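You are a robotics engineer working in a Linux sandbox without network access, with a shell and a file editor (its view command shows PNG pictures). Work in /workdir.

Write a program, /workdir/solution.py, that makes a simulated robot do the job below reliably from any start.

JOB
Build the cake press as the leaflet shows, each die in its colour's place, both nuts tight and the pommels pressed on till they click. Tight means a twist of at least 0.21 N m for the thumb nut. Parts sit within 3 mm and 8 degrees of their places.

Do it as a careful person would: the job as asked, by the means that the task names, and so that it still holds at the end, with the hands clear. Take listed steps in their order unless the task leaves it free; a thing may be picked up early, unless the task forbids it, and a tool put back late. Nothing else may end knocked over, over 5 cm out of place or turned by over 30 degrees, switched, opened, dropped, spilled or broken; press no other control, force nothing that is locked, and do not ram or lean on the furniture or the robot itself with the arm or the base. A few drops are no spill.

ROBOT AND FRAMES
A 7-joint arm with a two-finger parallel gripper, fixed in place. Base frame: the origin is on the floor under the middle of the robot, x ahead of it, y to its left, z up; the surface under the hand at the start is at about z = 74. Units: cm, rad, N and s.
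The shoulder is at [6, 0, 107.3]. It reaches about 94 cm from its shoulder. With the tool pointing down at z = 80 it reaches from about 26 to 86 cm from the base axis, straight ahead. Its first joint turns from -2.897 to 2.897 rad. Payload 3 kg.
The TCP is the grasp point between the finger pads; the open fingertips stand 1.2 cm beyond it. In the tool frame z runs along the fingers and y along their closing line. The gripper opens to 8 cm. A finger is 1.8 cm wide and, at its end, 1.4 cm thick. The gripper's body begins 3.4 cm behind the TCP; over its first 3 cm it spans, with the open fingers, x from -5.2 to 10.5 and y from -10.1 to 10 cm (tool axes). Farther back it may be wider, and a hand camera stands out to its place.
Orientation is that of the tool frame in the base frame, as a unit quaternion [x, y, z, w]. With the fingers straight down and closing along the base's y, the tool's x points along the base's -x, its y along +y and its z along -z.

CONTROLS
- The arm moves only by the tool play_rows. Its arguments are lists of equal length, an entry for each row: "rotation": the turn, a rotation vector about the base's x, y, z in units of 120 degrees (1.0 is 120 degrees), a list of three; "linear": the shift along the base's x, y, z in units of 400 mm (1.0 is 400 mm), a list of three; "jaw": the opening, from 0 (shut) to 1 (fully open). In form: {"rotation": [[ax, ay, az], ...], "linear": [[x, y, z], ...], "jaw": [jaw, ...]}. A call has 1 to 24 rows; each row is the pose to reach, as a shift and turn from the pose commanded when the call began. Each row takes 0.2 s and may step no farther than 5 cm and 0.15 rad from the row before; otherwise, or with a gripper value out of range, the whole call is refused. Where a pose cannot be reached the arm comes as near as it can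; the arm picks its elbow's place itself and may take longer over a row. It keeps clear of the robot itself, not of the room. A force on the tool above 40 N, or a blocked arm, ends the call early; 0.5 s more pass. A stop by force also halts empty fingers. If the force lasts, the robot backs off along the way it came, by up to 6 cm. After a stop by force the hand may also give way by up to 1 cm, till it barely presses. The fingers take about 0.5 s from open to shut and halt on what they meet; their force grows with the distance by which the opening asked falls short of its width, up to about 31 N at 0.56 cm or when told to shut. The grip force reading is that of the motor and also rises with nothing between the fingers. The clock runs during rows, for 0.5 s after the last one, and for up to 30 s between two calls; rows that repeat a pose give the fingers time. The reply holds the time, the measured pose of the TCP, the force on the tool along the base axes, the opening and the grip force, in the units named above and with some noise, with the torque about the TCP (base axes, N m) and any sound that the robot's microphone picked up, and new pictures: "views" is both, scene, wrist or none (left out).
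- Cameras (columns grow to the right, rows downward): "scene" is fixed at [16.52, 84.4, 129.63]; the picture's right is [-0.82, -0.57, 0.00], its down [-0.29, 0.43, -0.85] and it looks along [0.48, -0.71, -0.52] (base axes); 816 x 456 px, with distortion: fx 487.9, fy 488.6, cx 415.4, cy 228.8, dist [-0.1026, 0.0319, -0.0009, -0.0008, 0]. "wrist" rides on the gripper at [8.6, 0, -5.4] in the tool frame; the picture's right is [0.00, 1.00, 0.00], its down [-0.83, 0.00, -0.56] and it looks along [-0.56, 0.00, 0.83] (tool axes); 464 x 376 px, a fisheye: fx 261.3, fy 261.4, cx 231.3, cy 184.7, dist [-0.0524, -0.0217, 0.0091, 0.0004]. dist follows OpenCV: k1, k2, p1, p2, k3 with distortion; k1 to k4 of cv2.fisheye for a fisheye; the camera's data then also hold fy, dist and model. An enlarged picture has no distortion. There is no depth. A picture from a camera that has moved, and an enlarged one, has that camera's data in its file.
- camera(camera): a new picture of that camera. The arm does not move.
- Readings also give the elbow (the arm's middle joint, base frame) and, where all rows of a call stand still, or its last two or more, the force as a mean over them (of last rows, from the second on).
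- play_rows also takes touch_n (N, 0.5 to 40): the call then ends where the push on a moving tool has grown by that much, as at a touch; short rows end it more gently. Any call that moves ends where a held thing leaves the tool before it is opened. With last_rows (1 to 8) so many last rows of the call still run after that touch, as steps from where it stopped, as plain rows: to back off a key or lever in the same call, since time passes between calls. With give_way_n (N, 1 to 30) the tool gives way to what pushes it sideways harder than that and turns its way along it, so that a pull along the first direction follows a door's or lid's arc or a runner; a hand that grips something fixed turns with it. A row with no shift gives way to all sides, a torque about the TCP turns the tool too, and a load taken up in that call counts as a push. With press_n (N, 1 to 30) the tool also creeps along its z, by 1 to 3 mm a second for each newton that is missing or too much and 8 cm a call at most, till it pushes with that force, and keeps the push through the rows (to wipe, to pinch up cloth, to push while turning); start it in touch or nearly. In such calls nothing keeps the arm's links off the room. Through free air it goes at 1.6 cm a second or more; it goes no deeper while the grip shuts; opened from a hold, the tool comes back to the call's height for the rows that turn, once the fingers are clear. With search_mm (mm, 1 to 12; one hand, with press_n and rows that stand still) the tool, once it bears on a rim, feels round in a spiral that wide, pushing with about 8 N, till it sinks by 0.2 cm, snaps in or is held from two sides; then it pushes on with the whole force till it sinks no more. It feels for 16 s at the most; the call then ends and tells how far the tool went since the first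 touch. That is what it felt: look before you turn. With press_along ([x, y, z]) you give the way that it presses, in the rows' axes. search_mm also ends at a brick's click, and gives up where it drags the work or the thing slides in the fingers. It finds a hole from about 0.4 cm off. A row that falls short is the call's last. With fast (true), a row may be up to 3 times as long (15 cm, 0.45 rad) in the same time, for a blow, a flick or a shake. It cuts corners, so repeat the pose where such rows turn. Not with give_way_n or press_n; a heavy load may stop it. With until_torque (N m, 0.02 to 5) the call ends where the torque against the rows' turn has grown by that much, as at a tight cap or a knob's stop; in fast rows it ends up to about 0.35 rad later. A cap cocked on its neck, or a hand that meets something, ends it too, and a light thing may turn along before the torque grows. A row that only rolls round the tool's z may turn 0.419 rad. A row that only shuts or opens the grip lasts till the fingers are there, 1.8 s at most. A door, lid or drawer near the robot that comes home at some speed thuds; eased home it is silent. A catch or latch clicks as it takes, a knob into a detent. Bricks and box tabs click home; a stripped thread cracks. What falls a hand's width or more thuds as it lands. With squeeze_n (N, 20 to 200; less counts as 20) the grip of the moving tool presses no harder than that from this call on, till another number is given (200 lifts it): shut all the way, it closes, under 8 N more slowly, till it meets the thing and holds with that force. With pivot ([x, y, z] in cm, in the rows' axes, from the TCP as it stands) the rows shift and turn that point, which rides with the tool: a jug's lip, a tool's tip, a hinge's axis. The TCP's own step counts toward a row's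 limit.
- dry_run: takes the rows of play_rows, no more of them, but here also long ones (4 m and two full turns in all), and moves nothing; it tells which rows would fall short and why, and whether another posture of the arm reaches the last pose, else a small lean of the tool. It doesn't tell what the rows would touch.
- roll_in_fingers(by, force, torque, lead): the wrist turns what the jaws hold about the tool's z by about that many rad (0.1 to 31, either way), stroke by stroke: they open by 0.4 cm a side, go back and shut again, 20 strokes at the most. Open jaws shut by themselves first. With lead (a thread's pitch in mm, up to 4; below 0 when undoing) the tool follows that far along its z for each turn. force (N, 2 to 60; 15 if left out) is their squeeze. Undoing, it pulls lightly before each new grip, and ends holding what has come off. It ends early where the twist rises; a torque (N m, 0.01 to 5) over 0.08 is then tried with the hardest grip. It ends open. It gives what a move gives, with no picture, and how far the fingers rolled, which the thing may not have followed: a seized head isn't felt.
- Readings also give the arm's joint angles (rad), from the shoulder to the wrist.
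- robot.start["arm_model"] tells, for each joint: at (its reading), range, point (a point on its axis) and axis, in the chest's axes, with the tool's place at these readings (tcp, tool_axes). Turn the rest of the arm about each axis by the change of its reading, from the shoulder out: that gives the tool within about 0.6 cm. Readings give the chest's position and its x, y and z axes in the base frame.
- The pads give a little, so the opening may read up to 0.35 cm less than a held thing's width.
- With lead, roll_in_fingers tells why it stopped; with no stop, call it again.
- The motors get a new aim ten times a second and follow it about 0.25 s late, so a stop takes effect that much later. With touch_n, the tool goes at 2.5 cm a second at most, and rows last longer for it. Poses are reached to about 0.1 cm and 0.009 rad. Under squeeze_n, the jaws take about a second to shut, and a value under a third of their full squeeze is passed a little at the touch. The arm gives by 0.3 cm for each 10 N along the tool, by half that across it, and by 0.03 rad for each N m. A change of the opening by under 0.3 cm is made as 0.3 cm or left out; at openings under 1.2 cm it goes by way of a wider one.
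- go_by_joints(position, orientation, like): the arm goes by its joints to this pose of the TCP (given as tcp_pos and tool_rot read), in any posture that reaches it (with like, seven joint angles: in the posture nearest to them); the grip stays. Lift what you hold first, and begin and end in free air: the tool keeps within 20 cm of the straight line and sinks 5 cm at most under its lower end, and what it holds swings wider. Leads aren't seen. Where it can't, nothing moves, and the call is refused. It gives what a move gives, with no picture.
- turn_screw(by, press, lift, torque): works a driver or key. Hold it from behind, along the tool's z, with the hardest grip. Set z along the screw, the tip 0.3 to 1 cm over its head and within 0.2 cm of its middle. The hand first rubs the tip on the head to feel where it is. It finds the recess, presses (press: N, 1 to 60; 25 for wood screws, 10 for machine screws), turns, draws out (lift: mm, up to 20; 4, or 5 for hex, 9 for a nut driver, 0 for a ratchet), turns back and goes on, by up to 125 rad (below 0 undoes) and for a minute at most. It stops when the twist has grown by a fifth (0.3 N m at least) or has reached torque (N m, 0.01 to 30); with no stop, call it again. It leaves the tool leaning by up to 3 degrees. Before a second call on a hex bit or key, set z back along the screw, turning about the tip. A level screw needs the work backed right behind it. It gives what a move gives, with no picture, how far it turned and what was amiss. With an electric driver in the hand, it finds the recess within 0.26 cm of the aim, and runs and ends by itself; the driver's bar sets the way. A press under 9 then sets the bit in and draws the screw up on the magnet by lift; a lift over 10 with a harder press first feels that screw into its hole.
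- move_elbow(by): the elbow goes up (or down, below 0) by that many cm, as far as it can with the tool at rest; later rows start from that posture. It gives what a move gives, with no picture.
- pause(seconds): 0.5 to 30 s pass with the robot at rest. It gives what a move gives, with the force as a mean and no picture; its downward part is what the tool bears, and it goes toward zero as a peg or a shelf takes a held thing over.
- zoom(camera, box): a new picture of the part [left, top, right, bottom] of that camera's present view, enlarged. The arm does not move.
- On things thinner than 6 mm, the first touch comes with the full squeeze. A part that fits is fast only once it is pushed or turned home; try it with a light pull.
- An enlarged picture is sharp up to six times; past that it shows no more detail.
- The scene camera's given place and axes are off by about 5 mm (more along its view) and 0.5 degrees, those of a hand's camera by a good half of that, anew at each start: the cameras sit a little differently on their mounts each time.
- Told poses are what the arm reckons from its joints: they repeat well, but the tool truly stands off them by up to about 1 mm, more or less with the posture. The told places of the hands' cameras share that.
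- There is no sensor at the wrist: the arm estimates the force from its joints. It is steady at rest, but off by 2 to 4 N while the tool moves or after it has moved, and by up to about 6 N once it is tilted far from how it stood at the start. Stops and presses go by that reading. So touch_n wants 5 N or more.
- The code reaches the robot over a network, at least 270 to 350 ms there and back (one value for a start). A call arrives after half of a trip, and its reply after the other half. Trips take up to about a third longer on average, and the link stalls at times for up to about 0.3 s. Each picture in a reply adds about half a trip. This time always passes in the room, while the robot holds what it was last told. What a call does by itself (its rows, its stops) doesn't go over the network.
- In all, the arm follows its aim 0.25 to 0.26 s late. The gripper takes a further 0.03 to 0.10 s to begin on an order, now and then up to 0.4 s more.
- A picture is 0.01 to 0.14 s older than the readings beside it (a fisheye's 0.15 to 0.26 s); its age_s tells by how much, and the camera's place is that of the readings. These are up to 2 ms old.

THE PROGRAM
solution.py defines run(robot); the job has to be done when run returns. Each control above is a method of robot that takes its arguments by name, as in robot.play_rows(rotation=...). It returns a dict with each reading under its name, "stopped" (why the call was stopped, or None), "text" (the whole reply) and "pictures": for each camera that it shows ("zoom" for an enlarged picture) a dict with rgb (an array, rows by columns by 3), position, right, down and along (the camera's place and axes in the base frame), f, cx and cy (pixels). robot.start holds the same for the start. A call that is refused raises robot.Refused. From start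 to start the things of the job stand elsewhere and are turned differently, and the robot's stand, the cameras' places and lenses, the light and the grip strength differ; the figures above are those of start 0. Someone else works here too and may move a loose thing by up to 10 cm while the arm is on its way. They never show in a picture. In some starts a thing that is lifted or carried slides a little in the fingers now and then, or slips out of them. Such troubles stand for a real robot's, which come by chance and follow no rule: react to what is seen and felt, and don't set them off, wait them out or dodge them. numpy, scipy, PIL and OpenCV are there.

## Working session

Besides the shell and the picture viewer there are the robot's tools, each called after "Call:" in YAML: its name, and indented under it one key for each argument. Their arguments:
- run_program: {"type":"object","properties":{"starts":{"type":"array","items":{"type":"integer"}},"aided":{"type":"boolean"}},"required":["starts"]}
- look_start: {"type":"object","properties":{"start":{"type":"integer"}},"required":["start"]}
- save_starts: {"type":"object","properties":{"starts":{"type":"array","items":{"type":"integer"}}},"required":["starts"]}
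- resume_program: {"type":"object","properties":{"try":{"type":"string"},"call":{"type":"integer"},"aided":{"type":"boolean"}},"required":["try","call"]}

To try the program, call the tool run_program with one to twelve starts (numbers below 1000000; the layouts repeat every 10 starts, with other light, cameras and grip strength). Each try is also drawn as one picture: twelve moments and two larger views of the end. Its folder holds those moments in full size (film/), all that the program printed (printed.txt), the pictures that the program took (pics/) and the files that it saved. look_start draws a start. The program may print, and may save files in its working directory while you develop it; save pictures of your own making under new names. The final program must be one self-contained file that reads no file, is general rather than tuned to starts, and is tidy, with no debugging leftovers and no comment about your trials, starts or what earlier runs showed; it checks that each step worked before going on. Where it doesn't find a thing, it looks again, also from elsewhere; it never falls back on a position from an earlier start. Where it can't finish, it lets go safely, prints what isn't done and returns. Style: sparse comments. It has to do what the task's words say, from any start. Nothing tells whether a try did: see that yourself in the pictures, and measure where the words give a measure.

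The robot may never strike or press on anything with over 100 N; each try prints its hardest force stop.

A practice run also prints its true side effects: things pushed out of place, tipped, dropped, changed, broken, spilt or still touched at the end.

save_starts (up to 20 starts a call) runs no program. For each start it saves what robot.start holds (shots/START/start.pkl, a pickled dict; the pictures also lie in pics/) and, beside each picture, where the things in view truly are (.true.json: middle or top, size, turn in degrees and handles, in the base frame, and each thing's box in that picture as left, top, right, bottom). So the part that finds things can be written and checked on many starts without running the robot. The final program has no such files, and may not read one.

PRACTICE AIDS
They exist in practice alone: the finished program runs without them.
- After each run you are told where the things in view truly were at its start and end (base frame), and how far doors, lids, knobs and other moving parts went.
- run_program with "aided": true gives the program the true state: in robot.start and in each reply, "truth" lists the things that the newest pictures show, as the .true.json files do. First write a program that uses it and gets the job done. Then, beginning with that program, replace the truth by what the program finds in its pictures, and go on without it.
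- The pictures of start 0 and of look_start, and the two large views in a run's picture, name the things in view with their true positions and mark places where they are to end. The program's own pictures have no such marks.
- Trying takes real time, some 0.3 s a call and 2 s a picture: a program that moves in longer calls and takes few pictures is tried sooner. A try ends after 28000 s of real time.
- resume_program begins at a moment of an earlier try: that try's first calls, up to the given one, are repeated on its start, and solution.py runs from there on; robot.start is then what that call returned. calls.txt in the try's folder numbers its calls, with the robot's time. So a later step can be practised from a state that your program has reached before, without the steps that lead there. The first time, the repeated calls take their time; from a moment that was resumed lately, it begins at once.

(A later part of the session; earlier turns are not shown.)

```bash
cd /workdir; cat src/j_handle.py
```

```text
class Handler(Bench):
    """Picks parts up, stands them upright and sets them down."""
    # How far the hand can lean next to the table, with its camera or with its cable box downward.
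    LEANS = {1: np.radians(29), -1: np.radians(49)}

    def refind(self, thing):
        """Looks over the place where a part was last seen, and returns it as it lies now."""
        room, place = self.room, level(thing.middle, self.room.table)
        ground = self.look_over(place)
        if thing.stray:
            thing.pose, thing.support = self.sight(thing, 0.7)
            note('again', thing.kind.name, thing.support, thing.middle, np.degrees(thing.pose.tilt))
        if thing.kind.length or (thing.stray and thing.support < (0.6 if thing.perched else 0.8)):
            room.strike(thing)
            if thing.stray:
                bulk = thing.middle - thing.kind.lead * thing.pose.R[:, 2]
                room.enter(self.inspect([thing.kind], ground.foot(ground.drawn(bulk), 1.3)))
        self.take_stock(ground)
        if not room.loose(thing.kind):
            raise Trouble(f'the {thing.kind.name} is no longer where it was seen')
        return min(room.loose(thing.kind), key=lambda t: apart(t.middle, place))

    def hunt(self, kind):
        """Looks over the table, the nearest places first, for as long as a part of this kind is missing."""
        arm, room = self.arm, self.room
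        here = arm.pose.out(self.eye.in_tool.p) - arm.shoulder
        for stop in sorted(self.tour() + self.tour(0.25), key=lambda s: apart((s[0] + 10) * heading(s[1]), here)):
            if room.lacks(kind) or not room.loose(kind):
                self.take_stock(self.overview(*stop))
        if not room.loose(kind):
            room.phantoms.clear()
            raise Trouble(f'no {kind.name} was found')

    def gape(self, kind, way=None):
        return 8.0 if way == self.pinches else kind.width + {PLUNGERS: 3.2, TUBES: 2.0}.get(kind, 1.5)

    # Each of these gives sets of (pose, cost) choices, the better sets first.

    def grasps(self, thing):
        """Choices that hold a part in line with the fingers."""
        if thing.kind.length:
            return self.grasps_across(thing)
        return self.fallen_grasps(thing) if thing.fallen else self.grasps_round(thing.pose.p, thing.kind.tips)

    def grasps_across(self, thing):
        arm, tips = self.arm, thing.kind.tips
        outward = heading(arm.bearing(thing.pose.p) - np.pi / 2)
        for rise, along, lean in itertools.product((0, 0.3), (0, 3.9, -3.9), (0, 0.06, -0.06)):
            hands = [(thing.pose @ Pose(along * X + (tips + 1.2 + rise) * Z, turn(spin * Z) @ DOWN))
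                     .moved(0, lean * outward) for spin in (0, np.pi)]
            yield [(hand, 0.1 * abs(arm.stance(hand)[3] - 0.3)) for hand in hands]

    def grasps_round(self, foot, tips):
        upright = self.all_round(foot + (tips + 1.2) * Z)
        yield upright
        for short, lean in itertools.product((0, 0.5), (0.14, 0.26, 0.38, 0.48, 0.65)):
            point = foot + max(tips + 0.9, 0.2 + 1.2 * np.cos(lean) + 0.9 * np.sin(lean)) * Z
            yield [(Pose(point - side * short * hand.R[:, 0], hand.R @ turn(side * lean * Y)), cost - side * 0.7 * lean)
                   for hand, cost in upright for side in (1, -1)]

    def fallen_grasps(self, thing):
        """Choices that lean toward the part's top end, so that the hand can turn it upright."""
        tilt, axis, choices = thing.pose.tilt, thing.pose.R[:, 2], []
        waist, floor = thing.pose.out(thing.kind.waist * Z), thing.points()[:, 2].min()
        bearings = np.radians(np.arange(0, 360, 15)) if tilt > 2.9 else [np.arctan2(axis[1], axis[0])]
        for bearing, (side, most) in itertools.product(bearings, self.LEANS.items()):
            wanted = most * min(tilt / sum(self.LEANS.values()), 1)
            for lean in np.linspace(0, wanted, 7):
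                R = turn((bearing + np.pi * (side > 0)) * Z) @ DOWN @ turn(-side * lean * Y)
                height = max(waist[2], floor + 0.15 + 1.2 * np.cos(lean) + 0.9 * np.sin(lean))
                choices.append((Pose(level(waist, height), R), 12 * (wanted - lean)))
        yield choices

    def rough_grasps(self, thing):
        """Choices that take a fallen part askew or endways; a plunger by its stem or by the rim of its foot."""
        kind, axis, floor = thing.kind, thing.pose.R[:, 2], thing.points()[:, 2].min()
        holds = ((0.45, 0.85), (4.0, -1.1), (7.0, -1.1)) if kind is PLUNGERS else [(kind.height / 2, -1.2)] * 2
        tips = [thing.pose.out(along * Z) + rise * Z for along, rise in holds]
        for sets in zip(*(self.grasps_round(level(tip, floor), max(tip[2] - floor, 0.35)) for tip in tips)):
            yield [(hand, cost + abs(self.skew(thing, hand))) for i, choices in enumerate(sets)
                   for hand, cost in choices if (abs(hand.R[:, 1] @ axis) > 0.7) == (i == 0)]

    def pinches(self, thing):
        """Choices that catch a far part with the corners of the pads, shorter and shorter of its middle.
        The wide open hand may stand to one side: the shutting fingers then push the part over."""
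        kind, outward = thing.kind, heading(self.arm.bearing(thing.middle))
        height = thing.middle[2] - self.room.table if thing.fallen else max(kind.face[1], kind.tips + 0.9) - 0.3
        play = max(3.75 - np.abs((thing.points() - thing.middle) @ np.cross(Z, outward)).max(), 0)
        for short in np.arange(-0.8, 0.25 * kind.width, 0.1):
            corner = level(thing.middle, self.room.table + max(height, 1.4)) - short * outward
            yield [(self.arm.at(corner, np.pi, lean).moved(0, spin * Z) @ Pose(np.array([-0.9, side * play, -1.2])),
                    lean + abs(spin) + 0.3 * abs(side))
                   for lean in (0.6, 0.68, 0.76) for spin in (0, -0.05, 0.05, -0.15, 0.15)
                   for side in np.linspace(-1, 1, 5)]

    def skew(self, thing, hand):
        """By how much the shutting fingers will turn a fallen part."""
        x, y, _ = thing.pose.R[:, 2]
        return wrap(hand.yaw - np.arctan2(y, x), np.pi / 2) * (np.hypot(x, y) > 0.3)

    def grasp_for(self, thing, way=None, margin=0.15):
        room = self.room
        boxes = np.vstack([hand_boxes(self.gape(thing.kind, way)), hand_boxes(thing.kind.width)[:4]])
        for spare, graze in ((0, 0), (0, 1.3)) if way == self.pinches else ((0.4, 0), (0, 0)):
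            for choices in (way or self.grasps)(thing):
                grasp = room.best(choices, boxes, [thing], margin, spare, graze)
                if grasp:
                    return grasp
        return None

    def retreat(self, thing, hand):
        """How far the hand has to draw back for the fingertips to be clear of a part."""
        if hand.R[2, 2] > -0.9 or thing.fallen:
            return 3.0
        return thing.kind.height - thing.kind.tips

    def grasp(self, thing, way=None):
        """Shuts the fingers on a part; returns the hand's pose."""
        arm, kind = self.arm, thing.kind
        arm.jaw = self.gape(kind, way)
        for rise, reach in ((9, 1.3), (1.2, 0.5)) if kind.length else ((1.2, 0.9),):
            grasp = self.grasp_for(thing, way)
            if not grasp:
                arm.shunned.clear()
                raise Trouble(f'the hand cannot get at the {kind.name}')
            back = Pose(-(self.retreat(thing, grasp) + rise) * Z)
            with arm.trying(grasp):
                self.travel(grasp @ back)
            pose, support = self.sight(thing, reach)
            note('sight', kind.name, support, pose.p - thing.pose.p, np.degrees(turn_of(pose.R @ thing.pose.R.T)), np.degrees(arm.stance(grasp)[3:]))
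            if support < 0.5:
                thing.stray = not kind.length
                raise Trouble(f'the {kind.name} is no longer where it was seen')
            moved = pose @ thing.pose.inverse() @ grasp
            grasp, thing.pose = Pose(moved.p, grasp.R if way else moved.R), pose
        with arm.trying(grasp):
            arm.go(grasp @ back, step=1)
            arm.creep(grasp)
        arm.grip(0)
        note('grip', arm.opening, arm.reading['grasp_force'])
        return grasp

    def draw_near(self, thing):
        """Slides a part that is too far out to be lifted toward the robot."""
        arm, grasp = self.arm, self.grasp(thing, self.pinches)
        boxes, others, thing.stray = hand_boxes(arm.opening), self.room.obstacles([thing], False), True
        aside = -grasp.into(thing.middle)[1] * grasp.R[:, 1]
        shifts = np.outer((5, 3.5, 2), aside / 8 - heading(arm.bearing(grasp.p)))
        shift = next((s for s in shifts if self.room.clearance(grasp.moved(s), boxes, others) > 0.3), shifts[-1])
        arm.go(grasp.moved(shift + 0.2 * Z), step=0.3)
        note('drawn', arm.opening, arm.pose.p)
        if arm.opening > 0.4:
            thing.pose = thing.pose.moved(shift + aside)
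        arm.grip(self.gape(thing.kind))
        arm.creep(arm.aim @ Pose(-3.5 * Z))

    def push_for(self, thing):
        """A pose of the shut hand beside a part, and the way from there that pushes the part clear of other things."""
        room, points, pushes = self.room, thing.points(), []
        fixed, others, solid = (cKDTree(room.obstacles(but)) for but in (room.movables(), [thing], ()))
        for way in heading(np.arange(12) * np.pi / 6):
            before, after = (sum(weight * np.minimum(tree.query(points + step * way)[0], 5).mean()
                                 for weight, tree in ((1, fixed), (0.4, others))) for step in (0, 2))
            for point in points[::1 + len(points) // 80] if after > before - 0.05 else ():
                tip = level(point - 2.4 * way, max(point[2] - 0.6, room.table + 0.25))
                if solid.query(tip + 0.6 * Z)[0] > 1.5:
                    pushes.append((0.05 * np.linalg.norm(np.cross(point - thing.middle, way)) - after, tip, way))
        for _, tip, way in sorted(pushes, key=lambda push: push[0])[:80]:
            passed = [Thing(other.kind, other.pose.moved(-step * way)) for other in room.things for step in (2.5, 5)
                      if other is not thing and other.covers(tip, 15)]
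            with room.imagining(passed):
                for choices in itertools.islice(self.grasps_round(level(tip, room.table), tip[2] - room.table), 4):
                    hand = room.best(choices, hand_boxes(0), margin=0.35)
                    if hand and self.arm.reaches(hand.moved(5 * way)):
                        return hand, way
        return None, None

    def shove(self, thing):
        """Pushes a part out from where the hand cannot take it. What was seen on other things and stays is no part."""
        arm, room, (hand, way) = self.arm, self.room, self.push_for(thing)
        note('shove', thing.kind.name, thing.middle, hand, way)
        if thing.perched:
            room.phantoms.append(Thing(thing.kind, thing.pose))
        if not hand:
            room.things = [other for other in room.things if other is not thing or not thing.perched]
            arm.shunned.clear()
            raise Trouble(f'the hand cannot get at the {thing.kind.name}')
        arm.grip(0)
        thing.stray = not thing.kind.length
        with arm.trying(hand):
            self.travel(hand @ Pose(-3 * Z))
            arm.creep(hand)
        arm.follow([hand.moved(5 * way)], 0.3, touch_n=12)
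        note('shoved', arm.pose.p - hand.p, arm.reading['stopped'])
        thing.pose = thing.pose.moved(max((arm.pose.p - hand.p) @ way - 1.4, 0) * way)
        arm.creep(arm.aim.moved(-0.4 * way) @ Pose(-3 * Z))

    def lift(self, thing, inside, caught):
        arm, room, kind = self.arm, self.room, thing.kind
        if not caught:
            thing.stray = not kind.length
            arm.grip(self.gape(kind))
            raise Trouble(f'the grasp missed the {kind.name}')
        self.held, arm.loaded = Thing(kind, inside, stray=thing.stray), True
        room.strike(thing)
        if kind is PLATE and room.lacks(REST) and abs(thing.pose.p[2] - room.table - REST.height) < 0.3:
            room.things.append(Thing(REST, thing.pose.moved(-REST.height * Z)))
        arm.creep(arm.aim.moved(1.5 * Z))

    def pick(self, thing):
        arm, kind = self.arm, thing.kind
        self.grasp(thing)
        inside = arm.pose.inverse() @ thing.pose
        self.lift(thing, inside.moved(-inside.out(kind.waist * Z)[1] * Y), -0.4 < arm.opening - kind.width < 0.2)
        self.check_hold()

    def move_out(self, thing):
        """Takes a fallen part anyhow, and lays it where the hand can take it well."""
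        hand = self.grasp(thing, self.rough_grasps)
        inside = hand.moved(0, -self.skew(thing, hand) * Z).inverse() @ thing.pose
        self.lift(thing, inside, self.arm.opening > 0.4)
        return self.park([((hand @ inside).R,) * 2])

    def check_hold(self, strict=True, also=()):
        """Measures how the part sits in the fingers; returns the picture, which also shows the given points."""
        held, kind, hand = self.held, self.held.kind, self.arm.pose
        points, (x, y, z) = held.points(), hand.R.T
        view = self.eye.look(np.vstack([*(hand.out(points + shift) for shift in ball(0 * Z, 0.5)), *also]))
        spread = [0.3, 0.1, 0.3, 0.01, 0.06, 0.02 * bool(kind.length)]
        pose, support = search(view, kind.shape, [hand @ held.pose], spread, [(x, 0.5), (z, 0.5)], 0.06, hand.R)
        if support < 0.65:
            poses = [tipped @ held.pose for tipped in hand.spun(0.5, 0.04 if kind.length else 0.1, y)]
            slid = search(view, kind.shape, poses, spread, [(x, 1.5), (z, 1.5)], 0.1, hand.R)
            pose, support = slid if slid[1] > support + 0.08 else (pose, support)
        inside = hand.inverse() @ pose
        note('hold', kind.name, support, inside.p, inside.p - held.pose.p, np.degrees(turn_of(inside.R @ held.pose.R.T)), self.arm.opening)
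        if support > 0.4 and self.arm.opening > kind.width - 0.5:
            held.pose = inside
        elif strict:
            raise Trouble(f'the {kind.name} does not sit right in the fingers')
        return view

    def holds_well(self):
        """Whether the part stands in line with the fingers and about where they took it."""
        pose, kind = self.held.pose, self.held.kind
        x, _, z = pose.into(0 * Z)
        return pose.R[2, 2] < -0.998 and abs(x) < 0.8 and -0.3 < z - kind.tips - 1.2 < 0.6

    def holding(self, pose):
        """The hand's pose that puts the held part at this pose."""
        return pose @ self.held.pose.inverse()

    def let_go(self, fitted):
        arm, held = self.arm, self.held
        thing = Thing(held.kind, arm.pose @ held.pose, fitted)
        self.held, arm.loaded = None, False
        self.room.things.append(thing)
        arm.grip(min(arm.opening + 1.2, 8))
        arm.creep(arm.aim @ Pose(-(self.retreat(thing, arm.aim) + 0.8) * Z))
        return thing

    def ways_down(self):
        """The held part's turn as it can be set down, and as it will then come to rest; the most upright first."""
        held, kind, hand = self.held, self.held.kind, self.arm.pose
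        upright = turn(np.arctan2(-hand.R[0, 1], hand.R[1, 1]) * Z) @ DOWN
        hull, ways = corners(hand_boxes(self.arm.opening)), []
        for lean in np.radians(np.arange(-75, 75.1, 0.5)):
            pose = kind.resting(0 * Z, upright @ turn(lean * Y) @ held.pose.R)
            rest = min(np.radians(kind.rests), key=lambda tilt: abs(tilt - pose.tilt))
            if abs(pose.tilt - rest) < 0.28 and self.holding(pose).out(hull)[:, 2].min() > 0.1:
                side = unit(np.cross(Z, pose.R[:, 2]))
                ways.append((rest, abs(pose.tilt - rest), pose.R, turn((rest - pose.tilt) * side) @ pose.R))
        ways.sort(key=lambda way: way[:2])
        return [way[2:] for _, same in itertools.groupby(ways, lambda way: way[0]) for way in list(same)[:36:9]]

    def place_for(self, R, settled, kept_clear):
        """A free place for the held part, turned by R, from which the hand can take it well in its turn."""
        arm, room, kind = self.arm, self.room, self.held.kind
        here, free, choices = level((arm.pose @ self.held.pose).p, room.table), room.open_table(), []
        outline = self.held.outline()[::3] @ R.T if kind.length else np.zeros((1, 3))
        plain = self.holding(Pose(here, R)).R[2, 2] < -0.99 and settled[2, 2] > 0.99
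        spins = (0, -0.2, 0.2, -0.5, 0.5) if kind.length else (0,) if plain else np.arange(-5, 7) * np.pi / 6
        for place in here + grid((X, 45, 1.5), (Y, 45, 1.5)):
            for spin in spins if 33 < apart(place, arm.shoulder) < 75 else ():
                spun = turn((arm.bearing(place) - arm.bearing(here) + spin) * Z)
                gap = free(place + outline @ spun.T) - (0 if kind.length else kind.shape.radius)
                if gap > 1.5:
                    cost = 0.1 * apart(place, here) + abs(spin) / 2 - min(gap, 5 if plain else 11)
                    choices.append((cost, place, spun))
        choices = sorted(choices, key=lambda choice: choice[0])
        with room.imagining(self.press_before(kind)):
            for margin in (1.5, 0.3):
                limits = hand_boxes(self.gape(kind)), (), margin, 2 * margin
                usable = ((place, spun) for _, place, spun in choices[:2000]
                          if room.best([(self.holding(kind.resting(place, spun @ R)), 0)], *limits))
                for place, spun in itertools.islice(usable, 80):
                    thing = Thing(kind, kind.resting(place, spun @ settled))
                    if (room.best([choice for choice in next(self.grasps(thing)) if choice[1] < 1], *limits)
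                            and all(room.clearance(g, hand_boxes(8), thing.points()) > 1 for g in kept_clear)):
                        return kind.resting(place, spun @ R), thing
        return None

    def press_before(self, kind):
        return []

    def park(self, ways=None, kept_clear=()):
        """Sets the held part down on a free place, as nearly upright as the hand can turn it."""
        arm = self.arm
        found = next(filter(None, (self.place_for(*way, kept_clear) for way in ways or self.ways_down())), None)
        if not found:
            raise Trouble(f'there is no free place for the {self.held.kind.name}')
        pose, settled = found
        settled.stray = not settled.kind.length and (self.held.stray or pose.tilt > 0.1)
        hand = self.holding(pose)
        note('park', pose.p, np.degrees(pose.tilt), np.degrees(settled.pose.tilt), np.degrees(arm.stance(hand)[3:]))
        with arm.trying(hand):
            self.travel(hand.moved(1.5 * Z))
        self.check_hold(strict=False)
        arm.follow([hand.moved(-2.4 * Z)], 0.16, touch_n=5)
        note('set down', (arm.pose @ self.held.pose).p - pose.p, arm.reading['stopped'], arm.reading['joint angles'])
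        thing = self.let_go(False)
        thing.pose, thing.stray = settled.pose.moved(level(thing.pose.p - pose.p, 0)), settled.stray
        return thing

    def clear_way(self, thing, way=None):
        """Moves aside a loose part that keeps the hand from this one; tells whether there was any."""
        room, boxes = self.room, hand_boxes(self.gape(thing.kind, way))
        others = [other for other in room.movables() if other is not thing]
        with room.imagining([], others):
            grasp = self.grasp_for(thing, way)
        drags = (0, 2.5, 5) if way else (0,)
        hands = [grasp.moved(-drag * heading(self.arm.bearing(grasp.p))) for drag in drags if grasp]
        for other, hand in itertools.product(others, hands):
            if room.clearance(hand, boxes, other.points()) < 0.6 and self.grasp_for(other):
                note('clear way', other.kind.name, other.pose.p)
                self.take(other)
                self.park(kept_clear=hands)
                return True
        return False

    def take(self, thing):
        """Picks a part up; if need be, it first clears the way to it or brings it where the hand can take it."""
        for _ in range(6):
            thing = self.refind(thing)
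            if self.grasp_for(thing):
                break
            if self.clear_way(thing):
                continue
            if thing.fallen and not thing.kind.length and self.grasp_for(thing, self.rough_grasps):
                thing = self.move_out(thing)
            elif thing.kind.length or apart(thing.middle, self.arm.shoulder) < 82:
                self.shove(thing)
            elif not self.clear_way(thing, self.pinches):
                self.draw_near(thing)
        self.pick(thing)

    def fetch(self, kind):
        """Ends with a part of this kind held well."""
        for _ in range(6):
            self.hunt(kind)
            self.take(min(self.room.loose(kind), key=lambda t: (
                not t.stray, not self.grasp_for(t), apart(t.middle, self.base.pose.p))))
            if self.holds_well():
                return
            self.park()
        raise Trouble(f'the {kind.name} could not be stood upright')
```

```bash
cd /workdir; cat src/k_job.py
```

```text
@dataclass
class Step:
    """One part going on; heights are those of its underside over the base's top."""
    kind: Kind
    along: float
    seat: float
    rims: tuple             # heights at which it has to enter something, the first one first
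    top: object             # what shows of it when it sits
    target: object = None   # what shows of its seat
    target_at: float = 0.0
    tap: float = 0.0        # the opening at which the fingertips can press on it

    @property
    def entry(self):
        return self.rims[0]


def leaflet():
    stations, stem_top = (0, -PITCH, PITCH), RED.height + PLUNGERS.height
    bar_top = SHOULDER + BAR.height
    return [Step(PLATE, 0, 0, (STUD_TOP, SHOULDER), PLATE.shape),
            *(Step(kind, x, 0, (PLATE.height, PEG.height), DIE_TOP)
              for kind, x in zip((RED, YELLOW, GREEN), stations)),
            *(Step(TUBES, x, 0, (RED.height, PLATE.height), TUBE_TOP, DIE_TOP, tap=3.4) for x in stations),
            *(Step(PLUNGERS, x, RED.height, (TUBES.height,), STEM_TOP, TUBE_TOP) for x in stations),
            Step(BAR, 0, SHOULDER, (stem_top, STUD_TOP), BAR.shape),
            *(Step(BUSHES, x, bar_top - 1.04, (stem_top, bar_top), FLANGE, STEM_TOP, RED.height, tap=1.4)
              for x in stations),
            *(Step(NUTS, x, bar_top, (STUD_TOP,), NUT, STUD) for x in (-SPAN, SPAN)),
            *(Step(POMMELS, x, stem_top - 1.2, (stem_top,), POMMEL, STEM_TOP, RED.height) for x in stations)]


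class Builder(Handler):
    """Puts the press together."""
    TWIST, LEAD, TRIES = 0.32, 1.25, 9

    def __init__(self, robot):
        super().__init__(robot)
        self.steps, self.mislaid, self.doubt_base = leaflet(), None, False

    def seat_of(self, step):
        return self.base.pose @ Pose(np.array([step.along, 0, step.seat]))

    def press_before(self, kind):
        """The press as it will stand when the last part of this kind is fetched."""
        steps = leaflet()
        last = max(i for i, step in enumerate(steps) if step.kind is kind)
        return [Thing(step.kind, self.seat_of(step), True) for step in steps[:last]]

    def make_room(self):
        """Moves the parts aside that the growing press would keep the hand from."""
        room, kinds = self.room, list(dict.fromkeys(step.kind for step in leaflet()))
        for i, kind in enumerate(kinds):
            for thing in room.loose(kind):
                gone = [t for earlier in kinds[:i] for t in room.loose(earlier)]
                with room.imagining(self.press_before(kind), gone):
                    hemmed_in = not self.grasp_for(thing, margin=0.8)
                if hemmed_in and thing in room.things:
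                    note('make room', kind.name, thing.pose.p)
                    self.take(thing)
                    self.park()

    def at_seat(self, step, hands, opening):
        """Of the hand's poses at a seat, the one that leaves it most room."""
        seat, twists = self.seat_of(step), [self.arm.stance(hand)[3] for hand in hands]
        hand = self.room.best([(h, 0.1 * abs(t - 0.3) + 0.2 * (t > 2.9)) for h, t in zip(hands, twists)],
                              hand_boxes(opening), [t for t in self.room.things if t.fitted and t.covers(seat.p, 0)])
        if not hand:
            raise Trouble(f'the hand has no room to fit the {step.kind.name}')
        return hand

    def turns(self, step, pose):
        spins = (0, 180) if step.kind.length else range(0, 360, 5)
        return [pose.moved(0, np.radians(spin) * Z) for spin in spins]

    def aim(self, step):
        """Brings the held part over its seat, from the side of the press, and measures where it has to go."""
        kind, base, arm = step.kind, self.base.pose, self.arm
        hands = [self.holding(pose) for pose in self.turns(step, self.seat_of(step))]
        seat = self.at_seat(step, hands, min(kind.width + 1.2, 8)) @ self.held.pose
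        hand = self.at_height(seat, step.entry + 2.1)
        side = self.at_height(seat, 3.5).moved(9 * np.sign(base.into(arm.aim.p)[1]) * base.R[:, 1])
        self.travel(hand, [side] * bool(apart(arm.aim.p, hand.p) > 9 and arm.reaches(side, 1)))
        mouth = level(seat.p, base.p[2] + step.entry)
        view = self.check_hold(also=ball(mouth, min(step.target.radius, kind.width / 2) + 0.5) if step.target else ())
        if not self.holds_well():
            raise Trouble(f'the {kind.name} has slid in the fingers')
        if not step.target:
            return seat
        view.cover(arm.pose.out(self.held.points()))
        target = base @ Pose(np.array([step.along, 0, step.target_at]))
        for play in (0.4, 0.9) if step.target is STEM_TOP else (0.16,):
            spread, axes = [play, play, 0.03, 0, 0, 0], [(X, play), (Y, play)]
            pose, support = search(view, step.target, [target], spread, axes, 0.04)
            note('target', kind.name, support, base.R.T @ (pose.p - target.p), hand.R.T @ (pose.p - target.p), np.degrees(arm.stance(hand)[3]))
            if support > 0.55 and apart(pose.p, target.p) < 1.1 * play:
                return seat.moved(pose.p - target.p)
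        return seat

    def height(self):
        return (self.arm.pose @ self.held.pose).p[2] - self.base.pose.p[2]

    def at_height(self, pose, height):
        """The hand's pose that holds the part straight over this pose, at a height above the base."""
        return self.holding(Pose(level(pose.p, self.base.pose.p[2] + height), pose.R))

    def on_rim(self, step):
        return any(-0.25 < self.height() - rim < 0.2 for rim in step.rims)

    def bear_down(self, goal, force):
        """Goes down to the goal and on, until the hand pushes with this force."""
        arm = self.arm
        goal = goal.moved(-(0.4 + 0.06 * force) * Z)
        return arm.follow([goal], max(0.12, arm.aim.gap(goal)[0] / 23.5), touch_n=force)

    def lower(self, step, seat):
        """Threads the held part onto its seat and pushes it home; tells whether it has gone in."""
        arm, centre = self.arm, Pose(self.seat_of(step).p, seat.R)
        arm.go(self.at_height(seat, step.entry + 0.35), step=0.4)
        path = [self.at_height(seat, step.entry - 0.3)]
        if step.kind is BUSHES:
            # The stem has some play: the bush draws it into the middle of the bar's hole.
            seat = centre
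            path += [self.at_height(seat, step.rims[1] + 0.6)]
        if step.entry - step.seat > 3:
            path += [self.at_height(seat, max(step.seat + 1, step.rims[1] + 0.4))]
        if not arm.follow(path, 0.14, touch_n=6):
            self.bear_down(self.holding(seat), 6)
        note('lowered', step.kind.name, self.height() - step.seat, (arm.pose @ self.held.pose).p - seat.p, arm.reading['wrist_force'])
        for _ in step.rims:
            if self.on_rim(step):
                arm.play([arm.aim] * 3, press_n=12, search_mm=2.5)
                note('searched', self.height() - step.seat, (arm.pose @ self.held.pose).p - seat.p, arm.reading['stopped'])
        if step.kind is not NUTS and step.seat + 0.12 < self.height() < step.entry - 0.1:
            self.bear_down(self.at_height(arm.pose @ self.held.pose, step.seat), 24)
            note('pushed', self.height() - step.seat, (arm.pose @ self.held.pose).p - seat.p, arm.sounds)
            if self.height() < step.seat + 0.3:
                arm.go(arm.aim.moved(level(self.holding(centre).p - arm.aim.p, 0.05)), step=0.1)
        if step.seat - 0.4 < self.height() < step.rims[-1] - 0.25:
            return True
        arm.creep(arm.aim.moved((step.entry + 2.1 - self.height()) * Z))
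        return False

    def seen_on_seat(self, step, thing):
        """Looks at a part that was put on, and returns by how much it stands proud."""
        seat = Pose(self.seat_of(step).p, thing.pose.R)
        rise = min(step.entry - step.seat, 2.0)
        points = Thing(step.kind, seat).points()
        points = points[points[:, 2] > seat.p[2] + step.kind.height - 2]
        view = self.eye.look(np.vstack([points + shift for shift in ball(rise / 2 * Z, 0.3 + rise / 2)]))
        spread, axes = [0.1, 0.1, 0.3, 0, 0, 0.01], [(X, 0.16), (Y, 0.16), (Z, rise / 2 + 0.2)]
        pose, support = max(search(view, step.top, [seat.moved((rise / 2 - 0.1) * Z)], spread, axes, 0.08),
                            fit([view], step.top, seat, spread), key=lambda found: found[1])
        note('seated', step.kind.name, support, self.base.pose.R.T @ (pose.p - seat.p))
        least = {PLATE: 0.75, BAR: 0.58, POMMELS: 0.4}.get(step.kind, 0.52) if thing.stray else 0.4
        if support < least or apart(pose.p, seat.p) > 0.4 or pose.p[2] < seat.p[2] - 0.3:
            if thing.stray:
                self.room.things.remove(thing)
                self.mislaid = seat.p
            thing.stray = self.doubt_base = True
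            raise Trouble(f'the {step.kind.name} was not seen on its seat')
        thing.pose, thing.stray = pose, False
        return pose.p[2] - seat.p[2]

    def hover(self, step, point, opening):
        """Brings the fingertips over a point of the press, and returns the pose in which they touch it."""
        arm, hand = self.arm, Pose(point + 1.2 * Z, self.base.pose.R @ DOWN)
        hand = self.at_seat(step, self.turns(step, hand), opening)
        arm.jaw = opening
        self.travel(hand.moved(Z))
        return hand

    def tap(self, step, thing, force):
        """Presses on a part with the fingertips; returns by how much it then stands proud."""
        point = thing.pose.out([PITCH / 2 * bool(step.kind.length), 0, step.kind.height])
        hand = self.hover(step, point, step.tap)
        self.bear_down(hand.moved((self.seat_of(step).p[2] - thing.pose.p[2]) * Z), force)
        note('tapped', self.arm.pose.p - hand.p, self.arm.sounds)
        self.arm.go(hand.moved(0.8 * Z), step=0.5)
        self.arm.grip(min(step.kind.width + 1.2, 8))
        return self.seen_on_seat(step, thing)

    def screw(self, step, thing):
        """Runs a nut down its stud until it bears on the bar with the wanted twist."""
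        arm, by = self.arm, 25
        for _ in range(8):
            grasp = Pose(level(self.seat_of(step).p, thing.pose.p[2] + NUTS.tips + 1.2),
                         turn(swing(arm.aim.R[:, 2], -Z)) @ arm.aim.R)
            arm.creep(Pose(level(grasp.p, arm.aim.p[2]), grasp.R))
            arm.creep(grasp)
            stopped = arm.call('roll_in_fingers', by=by, force=15, torque=self.TWIST, lead=np.copysign(self.LEAD, by))
            note('rolled', arm.reading['fingers rolled'], stopped, arm.reading['ft_torque'], arm.sounds)
            arm.grip(NUTS.width + 1.2)
            proud, tight = self.seen_on_seat(step, thing), 'torque asked' in str(stopped)
            if tight and proud < 0.2:
                arm.creep(arm.aim.moved(2.5 * Z))
                return
            by = -7 if tight and by > 0 else 25
        raise Trouble('the thumb nut did not come tight')

    def finish(self, step, thing):
        """Checks a part that is on its seat, and does what it still takes to make it fast."""
        proud = self.seen_on_seat(step, thing)
        if step.kind is NUTS:
            return self.screw(step, thing)
        for force in (30, 38):
            if proud > 0.15 or (step.kind is POMMELS and 'snap' not in self.arm.sounds):
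                proud = self.tap(step, thing, force)
        if proud > 0.25:
            self.pick(thing)
            raise Trouble(f'the {step.kind.name} did not go home')

    def on_seat(self, step):
        return next((t for t in self.room.things
                     if t.kind is step.kind and t.fitted and apart(t.pose.p, self.seat_of(step).p) < 2), None)

    def fit_part(self, step):
        thing = self.on_seat(step)
        if thing:
            top = self.seat_of(step).p + (min(step.entry - step.seat, 2) + step.kind.height) * Z
            self.hover(step, top, min(step.kind.width + 1.2, 8))
        else:
            self.fetch(step.kind)
            self.arm.sounds = ''
            if not any(self.lower(step, self.aim(step)) for _ in range(2)):
                self.doubt_base = True
                raise Trouble(f'the {step.kind.name} did not go onto its seat')
            thing = self.let_go(True)
        self.finish(step, thing)

    def recover(self, step):
        """After a mishap: draws back, sets down what the hand still holds, and looks for what it has lost."""
        arm = self.arm
        if self.held and not arm.loaded:
            lost, self.held = arm.pose @ self.held.pose, None
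            if step and apart(lost.p, self.seat_of(step).p) < 2 and not self.on_seat(step):
                self.room.things.append(Thing(step.kind, self.seat_of(step), fitted=True, stray=True))
            else:
                self.mislaid = lost.p
        if not self.held and arm.jaw < arm.opening - 0.3:
            arm.grip(arm.opening + 1.2)
        arm.follow([arm.aim @ Pose(-2.5 * Z)], 0.5, touch_n=8)
        if self.held:
            self.check_hold(strict=False)
            self.park()
        arm.jaw = 8.0 if arm.pose.p[2] > self.room.table + 18 else arm.jaw
        if self.doubt_base:
            self.doubt_base = False
            self.follow_base()
        if self.mislaid is not None:
            place, self.mislaid = self.mislaid, None
            self.take_stock(self.look_over(place))

    def persist(self, action, step=None):
        """Does something, and after a mishap sets things right and tries again."""
        for attempt in range(self.TRIES):
            try:
                if attempt:
                    self.recover(step)
                return action(step) if step else action()
            except (Trouble, ValueError, cv2.error) as trouble:  # the last two: a picture with nothing to fit in it
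                note('TROUBLE', trouble, *([] if isinstance(trouble, Trouble) else ['BUG', __import__('traceback').format_exc()]))
                print(f'Try {attempt + 1}: {trouble}.')
        raise Trouble(f'{self.TRIES} tries failed')

    def build(self):
        self.persist(self.gauge)
        self.persist(self.survey)
        with suppress(Trouble):
            self.persist(self.make_room)
        while self.steps:
            note('STEP', _dump(self, f'state{19 - len(self.steps):02d}.pkl'))
            self.persist(self.fit_part, self.steps[0])
            self.steps.pop(0)

    def withdraw(self):
        """Ends with the hand empty and well above the table."""
        arm = self.arm
        with suppress(Trouble):
            if arm.loaded:
                self.park()
        with suppress(Trouble):
            if arm.loaded:
                arm.follow([Pose(level(arm.aim.p, self.room.table), arm.aim.R)], 0.5, touch_n=5)
                self.let_go(False)
        with suppress(Trouble):
            arm.follow([arm.aim.moved(max(self.room.table + 28 - arm.aim.p[2], 0) * Z)], 1)
            arm.grip(8)


def run(robot):
    builder = Builder(robot)
    try:
        builder.build()
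        print('The press is built.')
    except Trouble as trouble:
        print(f'Stopped, as {trouble}. Not fitted: {", ".join(step.kind.name for step in builder.steps)}.')
    finally:
        builder.withdraw()
```

```bash
cd /workdir; cat src/a_geom.py src/b_shapes.py src/c_parts.py src/d_view.py
```

```text
"""Builds the three-cake press with one arm and its wrist camera. Units: cm, rad, N."""
import itertools
from contextlib import contextmanager, suppress
from dataclasses import dataclass, field

import cv2
import numpy as np
from scipy import ndimage
from scipy.optimize import least_squares
from scipy.spatial import cKDTree
from scipy.spatial.transform import Rotation

X, Y, Z = np.eye(3)
DOWN = np.diag([-1.0, 1.0, -1.0])


class Trouble(Exception):
    """A step did not work."""


class Stopped(Trouble):
    """The arm did not get where it was sent."""


def turn(vector):
    return Rotation.from_rotvec(vector).as_matrix()


def turn_of(matrix):
    return Rotation.from_matrix(matrix).as_rotvec()


def unit(v):
    return v / np.maximum(np.linalg.norm(v, axis=-1, keepdims=True), 1e-9)


def heading(angle):
    return np.stack([np.cos(angle), np.sin(angle), np.zeros_like(angle)], -1)


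def wrap(angle, span=2 * np.pi):
    return (angle + span / 2) % span - span / 2


def apart(a, b):
    return float(np.hypot(a[0] - b[0], a[1] - b[1]))


def level(p, z):
    return np.array([p[0], p[1], z], float)


def swing(a, b):
    """The shortest turn that takes direction a to direction b."""
    axis = np.cross(a, b)
    return unit(axis) * np.arctan2(np.linalg.norm(axis), a @ b)


def ball(centre, radius):
    return centre + radius * np.vstack([np.eye(3), -np.eye(3)])


def corners(boxes):
    return np.array([corner for box in boxes for corner in itertools.product(*np.transpose(box))])


def grid(*axes):
    """All sums of steps along the given (direction, reach, step) axes."""
    lines = [np.outer(np.arange(-round(reach / step), round(reach / step) + 1) * step, way)
             for way, reach, step in axes]
    points = np.zeros((1, 3))
    for line in lines:
        points = (points[:, None] + line).reshape(-1, 3)
    return points


@dataclass
class Pose:
    p: np.ndarray
    R: np.ndarray = field(default_factory=lambda: np.eye(3))

    def __matmul__(self, other):
        return Pose(self.p + self.R @ other.p, self.R @ other.R)

    def inverse(self):
        return Pose(-self.R.T @ self.p, self.R.T)

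    def out(self, points):
        return np.asarray(points, float) @ self.R.T + self.p

    def into(self, points):
        return (np.asarray(points, float) - self.p) @ self.R

    def moved(self, shift, spin=(0, 0, 0)):
        return Pose(self.p + shift, turn(spin) @ self.R)

    def spun(self, reach, step, axis=Z):
        return [self.moved(0, spin) for spin in grid((axis, reach, step))]

    def gap(self, other):
        return float(np.linalg.norm(other.p - self.p)), float(np.linalg.norm(turn_of(other.R @ self.R.T)))

    def toward(self, other, share):
        return self.moved(share * (other.p - self.p), share * turn_of(other.R @ self.R.T))

    @property
    def tilt(self):
        return float(np.arccos(np.clip(self.R[2, 2], -1, 1)))

    @property
    def yaw(self):
        return float(np.arctan2(self.R[1, 0], self.R[0, 0]))


# Shapes. edges(eye) gives the edge points seen from there, each with the direction across its edge.

def across(points, tangents, eye):
    return unit(np.cross(tangents, points - eye))


def circle(radius, centre, count):
    angles = (np.arange(count) + 0.5) * 2 * np.pi / count
    return radius * heading(angles) + centre, heading(angles + np.pi / 2)


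class Turned:
    """A solid of revolution, given by its half section as (radius, height) corners.
    From over it, only what lies above the given height shows; rough is how far the real thing is from round."""
    CELL = 0.01

    def __init__(self, *section, above=-1.0, rough=0.0):
        self.section = np.array(section, float)
        self.radius, self.height = self.section.max(0)
        self.above, self.rough = above, rough
        solid = np.zeros((int(self.height / self.CELL) + 9, int(self.radius / self.CELL) + 9), np.uint8)
        cv2.fillPoly(solid, [np.round(self.section / self.CELL).astype(np.int32) + [0, 4]], 1)
        self.solid = cv2.erode(solid, np.ones((3, 3), np.uint8)) > 0

    def rings(self):
        corners = self.section[np.linalg.norm(self.section - np.roll(self.section, 1, 0), axis=1) > 0.3]
        middles = (self.section + np.roll(self.section, 1, 0))[np.abs(np.diff(self.section[:, 1], prepend=0)) > 3] / 2
        return np.vstack([circle(r, h * Z, int(1 + 7 * r))[0] for r, h in (*corners, *middles)])

    def edges(self, eye):
        points, normals = [], []
        sides = np.roll(self.section, -1, 0) - self.section
        ways = unit(sides)
        distance, bearing = np.hypot(eye[0], eye[1]) + 1e-6, np.arctan2(eye[1], eye[0])
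        for i, (r, h) in enumerate(self.section):
            if r > 0 and ways[i] @ ways[i - 1] < 0.93:
                p, t = circle(r, h * Z, int(30 + 25 * r))
                points.append(p)
                normals.append(across(p, t, eye))
            nr, nz = ways[i, 1], -ways[i, 0]
            length = np.linalg.norm(sides[i])
            if nr > 0.05 and length > 0.2:
                count = int(3 + 4 * length)
                rs, hs = (self.section[i] + np.outer((np.arange(count) + 0.5) / count, sides[i])).T
                cosine = (rs * nr + (hs - eye[2]) * nz) / (distance * nr)
                ok = np.abs(cosine) < 1
                for sign in (1, -1):
                    out = heading(bearing + sign * np.arccos(cosine[ok]))
                    points.append(out * rs[ok, None] + np.outer(hs[ok], Z))
                    normals.append(out * nr + nz * Z)
        points, normals = np.vstack(points), np.vstack(normals)
        rays = points[:, None] + unit(eye - points)[:, None] * np.geomspace(0.03, 11, 90)[:, None]
        rows = np.clip(rays[..., 2] / self.CELL + 4.5, 0, self.solid.shape[0] - 1).astype(int)
        cols = np.clip(np.hypot(rays[..., 0], rays[..., 1]) / self.CELL + 0.5, 0, self.solid.shape[1] - 1)
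        seen = ~self.solid[rows, cols.astype(int)].any(1) & ((points[:, 2] > self.above) | (eye[2] < 0))
        return points[seen], normals[seen]


class Drawn:
    """Level rectangles (x, y, z, length, width) and circles (x, y, z, radius)."""
    rough = 0.0

    def __init__(self, rectangles=(), circles=()):
        parts = [circle(r, np.array([x, y, z]), int(24 + 18 * r)) for x, y, z, r in circles]
        for x, y, z, length, width in rectangles:
            for sign in (1, -1):
                for along, other, a, b in ((X, Y, length, width), (Y, X, width, length)):
                    steps = np.linspace(-1, 1, int(8 + 1.5 * a)) * max(a / 2 - 0.8, 0.3 * a)
                    parts.append((np.outer(steps, along) + sign * b / 2 * other + [x, y, z],
                                  np.tile(along, (len(steps), 1))))
        self.points, self.tangents = (np.vstack(p) for p in zip(*parts))

    def edges(self, eye):
        return self.points, across(self.points, self.tangents, eye)


class Group:
    rough = 0.0

    def __init__(self, *members):
        self.members = [(shape, np.array(at, float)) for shape, at in members]

    def edges(self, eye):
        found = [(shape.edges(eye - at), at) for shape, at in self.members]
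        return np.vstack([e[0] + at for e, at in found]), np.vstack([e[1] for e, _ in found])


# The press. Heights count from each part's underside; the base's frame lies in the middle of its top,
# with x along it and the yellow stripe toward -y.

PITCH, SPAN = 7.8, 13.5
BASE_THICK, SHOULDER, STUD_TOP = 1.6, 6.2, 8.6
CARD_WIDTH, CARD_HEIGHT, CARD_SLOPE = 42.0, 29.7, np.radians(62.5)

PEG = Turned((0, 0), (0.5, 0), (0.5, 0.45), (0.35, 0.6), (0, 0.6), above=0.1)
POST = Turned((0, 0), (0.9, 0), (0.9, SHOULDER - 0.15), (0.75, SHOULDER), (0.4, SHOULDER),
              (0.4, STUD_TOP - 0.2), (0.3, STUD_TOP), (0, STUD_TOP), above=4.5)
STRIPE = Drawn([(0, -3.8, 0, 8, 1)])
PEGS = Group(*((PEG, k * PITCH * X) for k in (-1, 0, 1)))
POSTS = Group((POST, -SPAN * X), (POST, SPAN * X))
BASE = Group((STRIPE, 0 * X), (PEGS, 0 * X), (POSTS, 0 * X))
BASE_RIM = Group((STRIPE, 0 * X), (Drawn([(0, 0, 0, 32, 9)]), 0 * X))


def drilled(length, width, thick, big, small):
    holes = [(k * PITCH, 0, thick, big) for k in (-1, 0, 1)] + [(k * SPAN, 0, thick, small) for k in (-1, 1)]
    return Drawn([(0, 0, thick, length - 0.06, width - 0.06)], holes)


DIE = Turned((0, 0.7), (0.55, 0.7), (0.55, 0.15), (0.7, 0), (2.13, 0), (2.2, 0.07), (2.2, 1.5), (2.1, 1.6), (0, 1.6),
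             above=0.02)
TUBE = Turned((2.26, 0.05), (2.46, 0.05), (2.46, 3.38), (2.26, 3.38))
PLUNGER = Turned((0, 0), (2.05, 0), (2.2, 0.15), (2.2, 0.91), (0.5, 0.91), (0.5, 9.05), (0.35, 9.2), (0, 9.2))
BUSH = Turned((0.55, 0), (0.7, 0), (0.795, 0.1), (0.795, 1.04), (1.3, 1.04), (1.3, 1.86), (1.26, 1.9),
              (0.61, 1.9), (0.55, 1.84))
NUT = Turned((0.45, 0), (0.9, 0), (0.9, 0.6), (1.615, 0.6), (1.615, 1.66), (0.45, 1.66), above=0.3, rough=0.03)
POMMEL = Turned((0, 1.2), (0.55, 1.2), (0.55, 0), (0.98, 0), (0.98, 1.24), (1.5, 1.59), (1.5, 2.39), (1.15, 2.68),
                (0.6, 2.9), (0, 2.97))

# What shows of a seat from above.
DIE_TOP, TUBE_TOP = Turned(*DIE.section, above=1.0), Turned(*TUBE.section, above=3.0)
STEM_TOP, STUD = Turned(*PLUNGER.section, above=8.0), Turned(*POST.section, above=7.4)
FLANGE = Turned(*BUSH.section, above=1.1)


@dataclass(eq=False)
class Kind:
    name: str
    count: int
    shape: object
    width: float
    height: float
    tips: float           # height of the fingertips in the grasp
    face: tuple           # radius and height of the circle that shows best from above
    tint: tuple           # ranges of log red/green, green/blue and brightness against the wood
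    rests: tuple = (0,)   # the tilts, in degrees, at which it can lie on the table
    waist: float = 0.0    # where along its axis it is taken when it has fallen over
    length: float = 0.0
    lead: float = 0.0     # how far along its axis its middle lies from its bulk

    @property
    def size(self):
        return max(self.shape.radius, self.height / 2)

    def resting(self, place, R):
        """Its pose when, turned by R, it lies with its middle over a place."""
        section = np.array([(self.length / 2, 0)]) if self.length else self.shape.section
        lift = (section @ [np.hypot(*R[:2, 2]), -R[2, 2]]).max()
        return Pose(level(place - self.height / 2 * R[:, 2], place[2] + lift), R)

    def postures(self, place, tilt, fineness):
        """Its poses at a tilt, turned all round, with its bulk over a place."""
        spins = np.linspace(0, 2 * np.pi, int((fineness * self.size + 8) * np.sin(tilt)) + 1, endpoint=False)
        turns = [turn(spin * Z) @ turn(tilt * Y) for spin in spins]
        return [self.resting(place + self.lead * level(R[:, 2], 0), R) for R in turns]


def die(colour, tint):
    return Kind(f'{colour} die', 1, DIE, 4.4, 1.6, 0.88, (2.2, 1.55), tint, (0, 90, 180), 1.6)


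ANY = (-9, 9)
PALE = ((-0.38, -0.05), (-0.48, -0.1), (-0.25, 9))
YELLOW = die('yellow', ((-0.3, 0.2), (0.17, 9), ANY))
RED = die('red', ((0.2, 9), (-9, 0.1), ANY))
GREEN = die('green', ((-9, -0.38), (-0.2, 9), ANY))
TUBES = Kind('tube', 3, TUBE, 4.92, 3.4, 1.8, (2.36, 3.4), ((-0.2, 0.2), (-0.25, 0.17), (-9, 0.3)), (0, 90), 2.6)
PLUNGERS = Kind('plunger', 3, PLUNGER, 1.0, 9.2, 6.8, (2.2, 0.9), PALE, (0, 102), 7.0, lead=2.4)
BUSHES = Kind('bush', 3, BUSH, 2.6, 1.9, 1.15, (1.3, 1.9), ((-0.25, 0.45), (-0.25, 9), ANY), (0, 63, 90, 180), 1.75)
NUTS = Kind('thumb nut', 2, NUT, 3.2, 1.66, 0.35, (1.6, 1.66), ((0.1, 9), (-0.25, 9), ANY), (0, 40, 90, 180), 1.65)
POMMELS = Kind('pommel', 3, POMMEL, 3.0, 2.9, 1.1, (1.5, 2.3), ((-0.4, 0.02), (-0.55, -0.05), (-9, -0.1)),
               (0, 72, 90, 135, 180), 2.0)
ROUND = (YELLOW, RED, GREEN, TUBES, PLUNGERS, BUSHES, NUTS, POMMELS)
PLATE = Kind('bed plate', 1, drilled(31, 5.8, 0.8, 2.51, 0.98), 5.8, 0.8, 0.1, (2.5, 2.0), PALE, length=31)
BAR = Kind('guide bar', 1, drilled(30, 3.6, 1.0, 0.87, 0.48), 3.6, 1.0, 0.25, (0.85, 1.0), PALE, length=30)
STAND = Kind('base', 1, BASE, 9.0, 0, 0, (0, BASE_THICK), ((-9, -0.25), (-9, -0.36), ANY), length=32)
REST = Kind('rest under the plate', 1, None, 6.8, 1.2, 0, (), TUBES.tint, length=24)


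# Pictures and the fitting of shapes to them.

class View:
    """An enlarged (pinhole) picture; hidden(points) tells what the hand covers."""
    MIX = np.array([[0.3, 0.5, 0.2], [1.2, -1.2, 0], [0.45, 0.45, -0.9]], np.float32)

    def __init__(self, picture, pose, hidden=None):
        self.rgb = np.asarray(picture['rgb'], np.float32)
        self.pose, self.f = pose, picture['f']
        self.centre = np.array([picture['cx'], picture['cy']]) - 0.5
        self.size = np.array(self.rgb.shape[1::-1])
        self.hidden = hidden or (lambda points: np.zeros(len(points), bool))
        self.sharp = cv2.GaussianBlur(self.rgb, (0, 0), 0.9) @ self.MIX.T
        self.blurred = {}

    def project(self, points):
        c = self.pose.into(points)
        return c[..., :2] / np.maximum(c[..., 2:], 1e-3) * self.f + self.centre

    def shows(self, points, margin=4):
        uv = self.project(points)
        return ((uv > margin) & (uv < self.size - 1 - margin)).all(-1)

    def sample(self, image, points):
        uv = self.project(points).astype(np.float32)
        return cv2.remap(image, uv[..., 0], uv[..., 1], cv2.INTER_LINEAR, borderMode=cv2.BORDER_REPLICATE)

    def pixel(self, point):
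        return float(self.pose.into(point)[..., 2].mean() / self.f)

    def cover(self, outline):
        """From now on, what lies behind this outline counts as hidden."""
        hull, hidden = cv2.convexHull(self.project(outline).astype(np.int32)), self.hidden
        mask = cv2.fillConvexPoly(np.zeros(self.rgb.shape[:2], np.uint8), hull, 1)
        cv2.polylines(mask, [hull], True, 1, int(0.25 / self.pixel(outline)) + 1)
        self.hidden = lambda points: hidden(points) | (self.sample(mask, points[None])[0] > 0)

    def edges(self, shape, pose):
        points, normals = shape.edges(pose.into(self.pose.p))
        points, normals = pose.out(points), normals @ pose.R.T
        seen = self.shows(points) & ~self.hidden(points)
        return points[seen], normals[seen]

    def slopes(self, blur):
        if blur not in self.blurred:
            soft = cv2.GaussianBlur(self.sharp, (0, 0), blur)
            self.blurred[blur] = [g * (blur + 1) / (soft[..., :1] + 20) for g in np.gradient(soft, axis=(0, 1))]
        return self.blurred[blur]

    def match(self, shape, pose, shifts, step):
        """How well the shape's edges lie on the picture's, for each shift."""
        points, normals = self.edges(shape, pose)
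        if len(points) < 12:
            return np.zeros(len(shifts))
        thin = 1 + len(points) // 260
        points, normals = points[::thin], normals[::thin]
        blur = max(round(0.55 * step / self.pixel(points), 1), 0.8)
        places = points + shifts[:, None]
        gy, gx = (self.sample(slope, places) for slope in self.slopes(blur))
        nx, ny = unit(normals @ self.pose.R[:, :2]).T[..., None]
        force = np.linalg.norm(gx * nx + gy * ny, axis=2) - np.linalg.norm(gx * ny - gy * nx, axis=2)
        force = np.maximum(force, 0) * self.shows(places, 0)
        return (force / (force + 0.07)).mean(1)

    def offsets(self, points, normals, reach):
        """Distance to the picture's edge along each normal, and that edge's weight."""
        pixel = self.pixel(points)
        steps = np.arange(-2 * reach - 3, 2 * reach + 4) / 2
        tangents = unit(np.cross(normals, points - self.pose.p))
        line = points[:, None] + normals[:, None] * (steps * pixel)[:, None]
        values = sum(self.sample(self.sharp, line + tangents[:, None] * k * pixel) for k in (-1.5, 0, 1.5)) / 3
        slope = np.linalg.norm(values[:, 2:] - values[:, :-2], axis=2) / (values[..., 0].mean(1, keepdims=True) + 20)
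        before, here, after = slope[:, :-2], slope[:, 1:-1], slope[:, 2:]
        steps = steps[2:-2]
        peaks = np.where((here >= before) & (here > after), here, 0)
        pick = np.arange(len(points)), np.argmax(peaks * np.exp(-0.5 * (steps / (0.7 * reach)) ** 2), 1)
        bend = np.minimum(before[pick] - 2 * here[pick] + after[pick], -1e-9)
        fine = np.clip(0.5 * (before[pick] - after[pick]) / bend, -1, 1)
        force = np.maximum(peaks[pick] - 0.008, 0)
        return (steps[pick[1]] + fine / 2) * pixel, force / (force + 0.03)


def robust(rows, offsets, weights, prior, drift, tolerance):
    """Least squares that drops outliers; prior holds each unknown's spread about -drift."""
    step = np.zeros(rows.shape[1])
    for limit in (3, 2, 1.4, 1, 1):
        miss = (offsets - rows @ step) / (limit * tolerance)
        w = weights * np.maximum(1 - miss ** 2, 0) ** 2 / tolerance ** 2
        step = np.linalg.solve(rows.T * w @ rows + np.diag(prior ** -2.0),
                               rows.T @ (w * offsets) - drift / prior ** 2)
    return step


LOOSE = (1, 1, 1, 0.15, 0.15, 0.2)


def fit(views, shape, pose, spread, frame=np.eye(3), reaches=(5, 4, 3, 2, 2)):
    """Refines a pose. spread: how far it may shift and turn along the frame's axes.
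    Returns the pose and the share of the shape's edges that the pictures bear out."""
    prior, drift, support = np.maximum(np.array(spread, float), 1e-5), np.zeros(6), 0.0
    for reach in reaches:
        found = []
        for view in views:
            points, normals = view.edges(shape, pose)
            if len(points) >= 12:
                offsets, weights = view.offsets(points, normals, max(reach, int(2 * shape.rough / view.pixel(points))))
                rows = np.hstack([normals @ frame, np.cross(points - pose.p, normals) @ frame])
                found.append((rows, offsets, weights, np.full(len(points), view.pixel(points))))
        if not found:
            return pose, 0.0
        rows, offsets, weights, pixel = (np.concatenate(f) for f in zip(*found))
        step = robust(rows, offsets, weights, prior, drift, np.maximum(pixel * (0.8 + 0.4 * reach), 2.5 * shape.rough))
        pose, drift = pose.moved(frame @ step[:3], frame @ step[3:]), drift + step
        close = np.abs(offsets - rows @ step) < np.maximum(1.1 * pixel, 0.015 + shape.rough)
        support = float(np.mean(close * np.minimum(2.5 * weights, 1)))
    return pose, support


def search(view, shape, poses, spread, axes, step, frame=np.eye(3)):
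    """Tries the poses over a grid of (direction, reach) axes and refines the best places."""
    shifts = grid(*((way, reach, step) for way, reach in axes))
    scores = np.array([view.match(shape, pose, shifts, step) for pose in poses])
    results, top = [], scores.max()
    for _ in range(5):
        i, k = np.unravel_index(scores.argmax(), scores.shape)
        if scores[i, k] < 0.75 * top:
            break
        results.append(fit([view], shape, poses[i].moved(shifts[k]), spread, frame))
        scores[max(i - 1, 0):i + 2, np.linalg.norm(shifts - shifts[k], axis=1) < 1.8 * step] = 0
    return max(results, key=lambda r: r[1])
```

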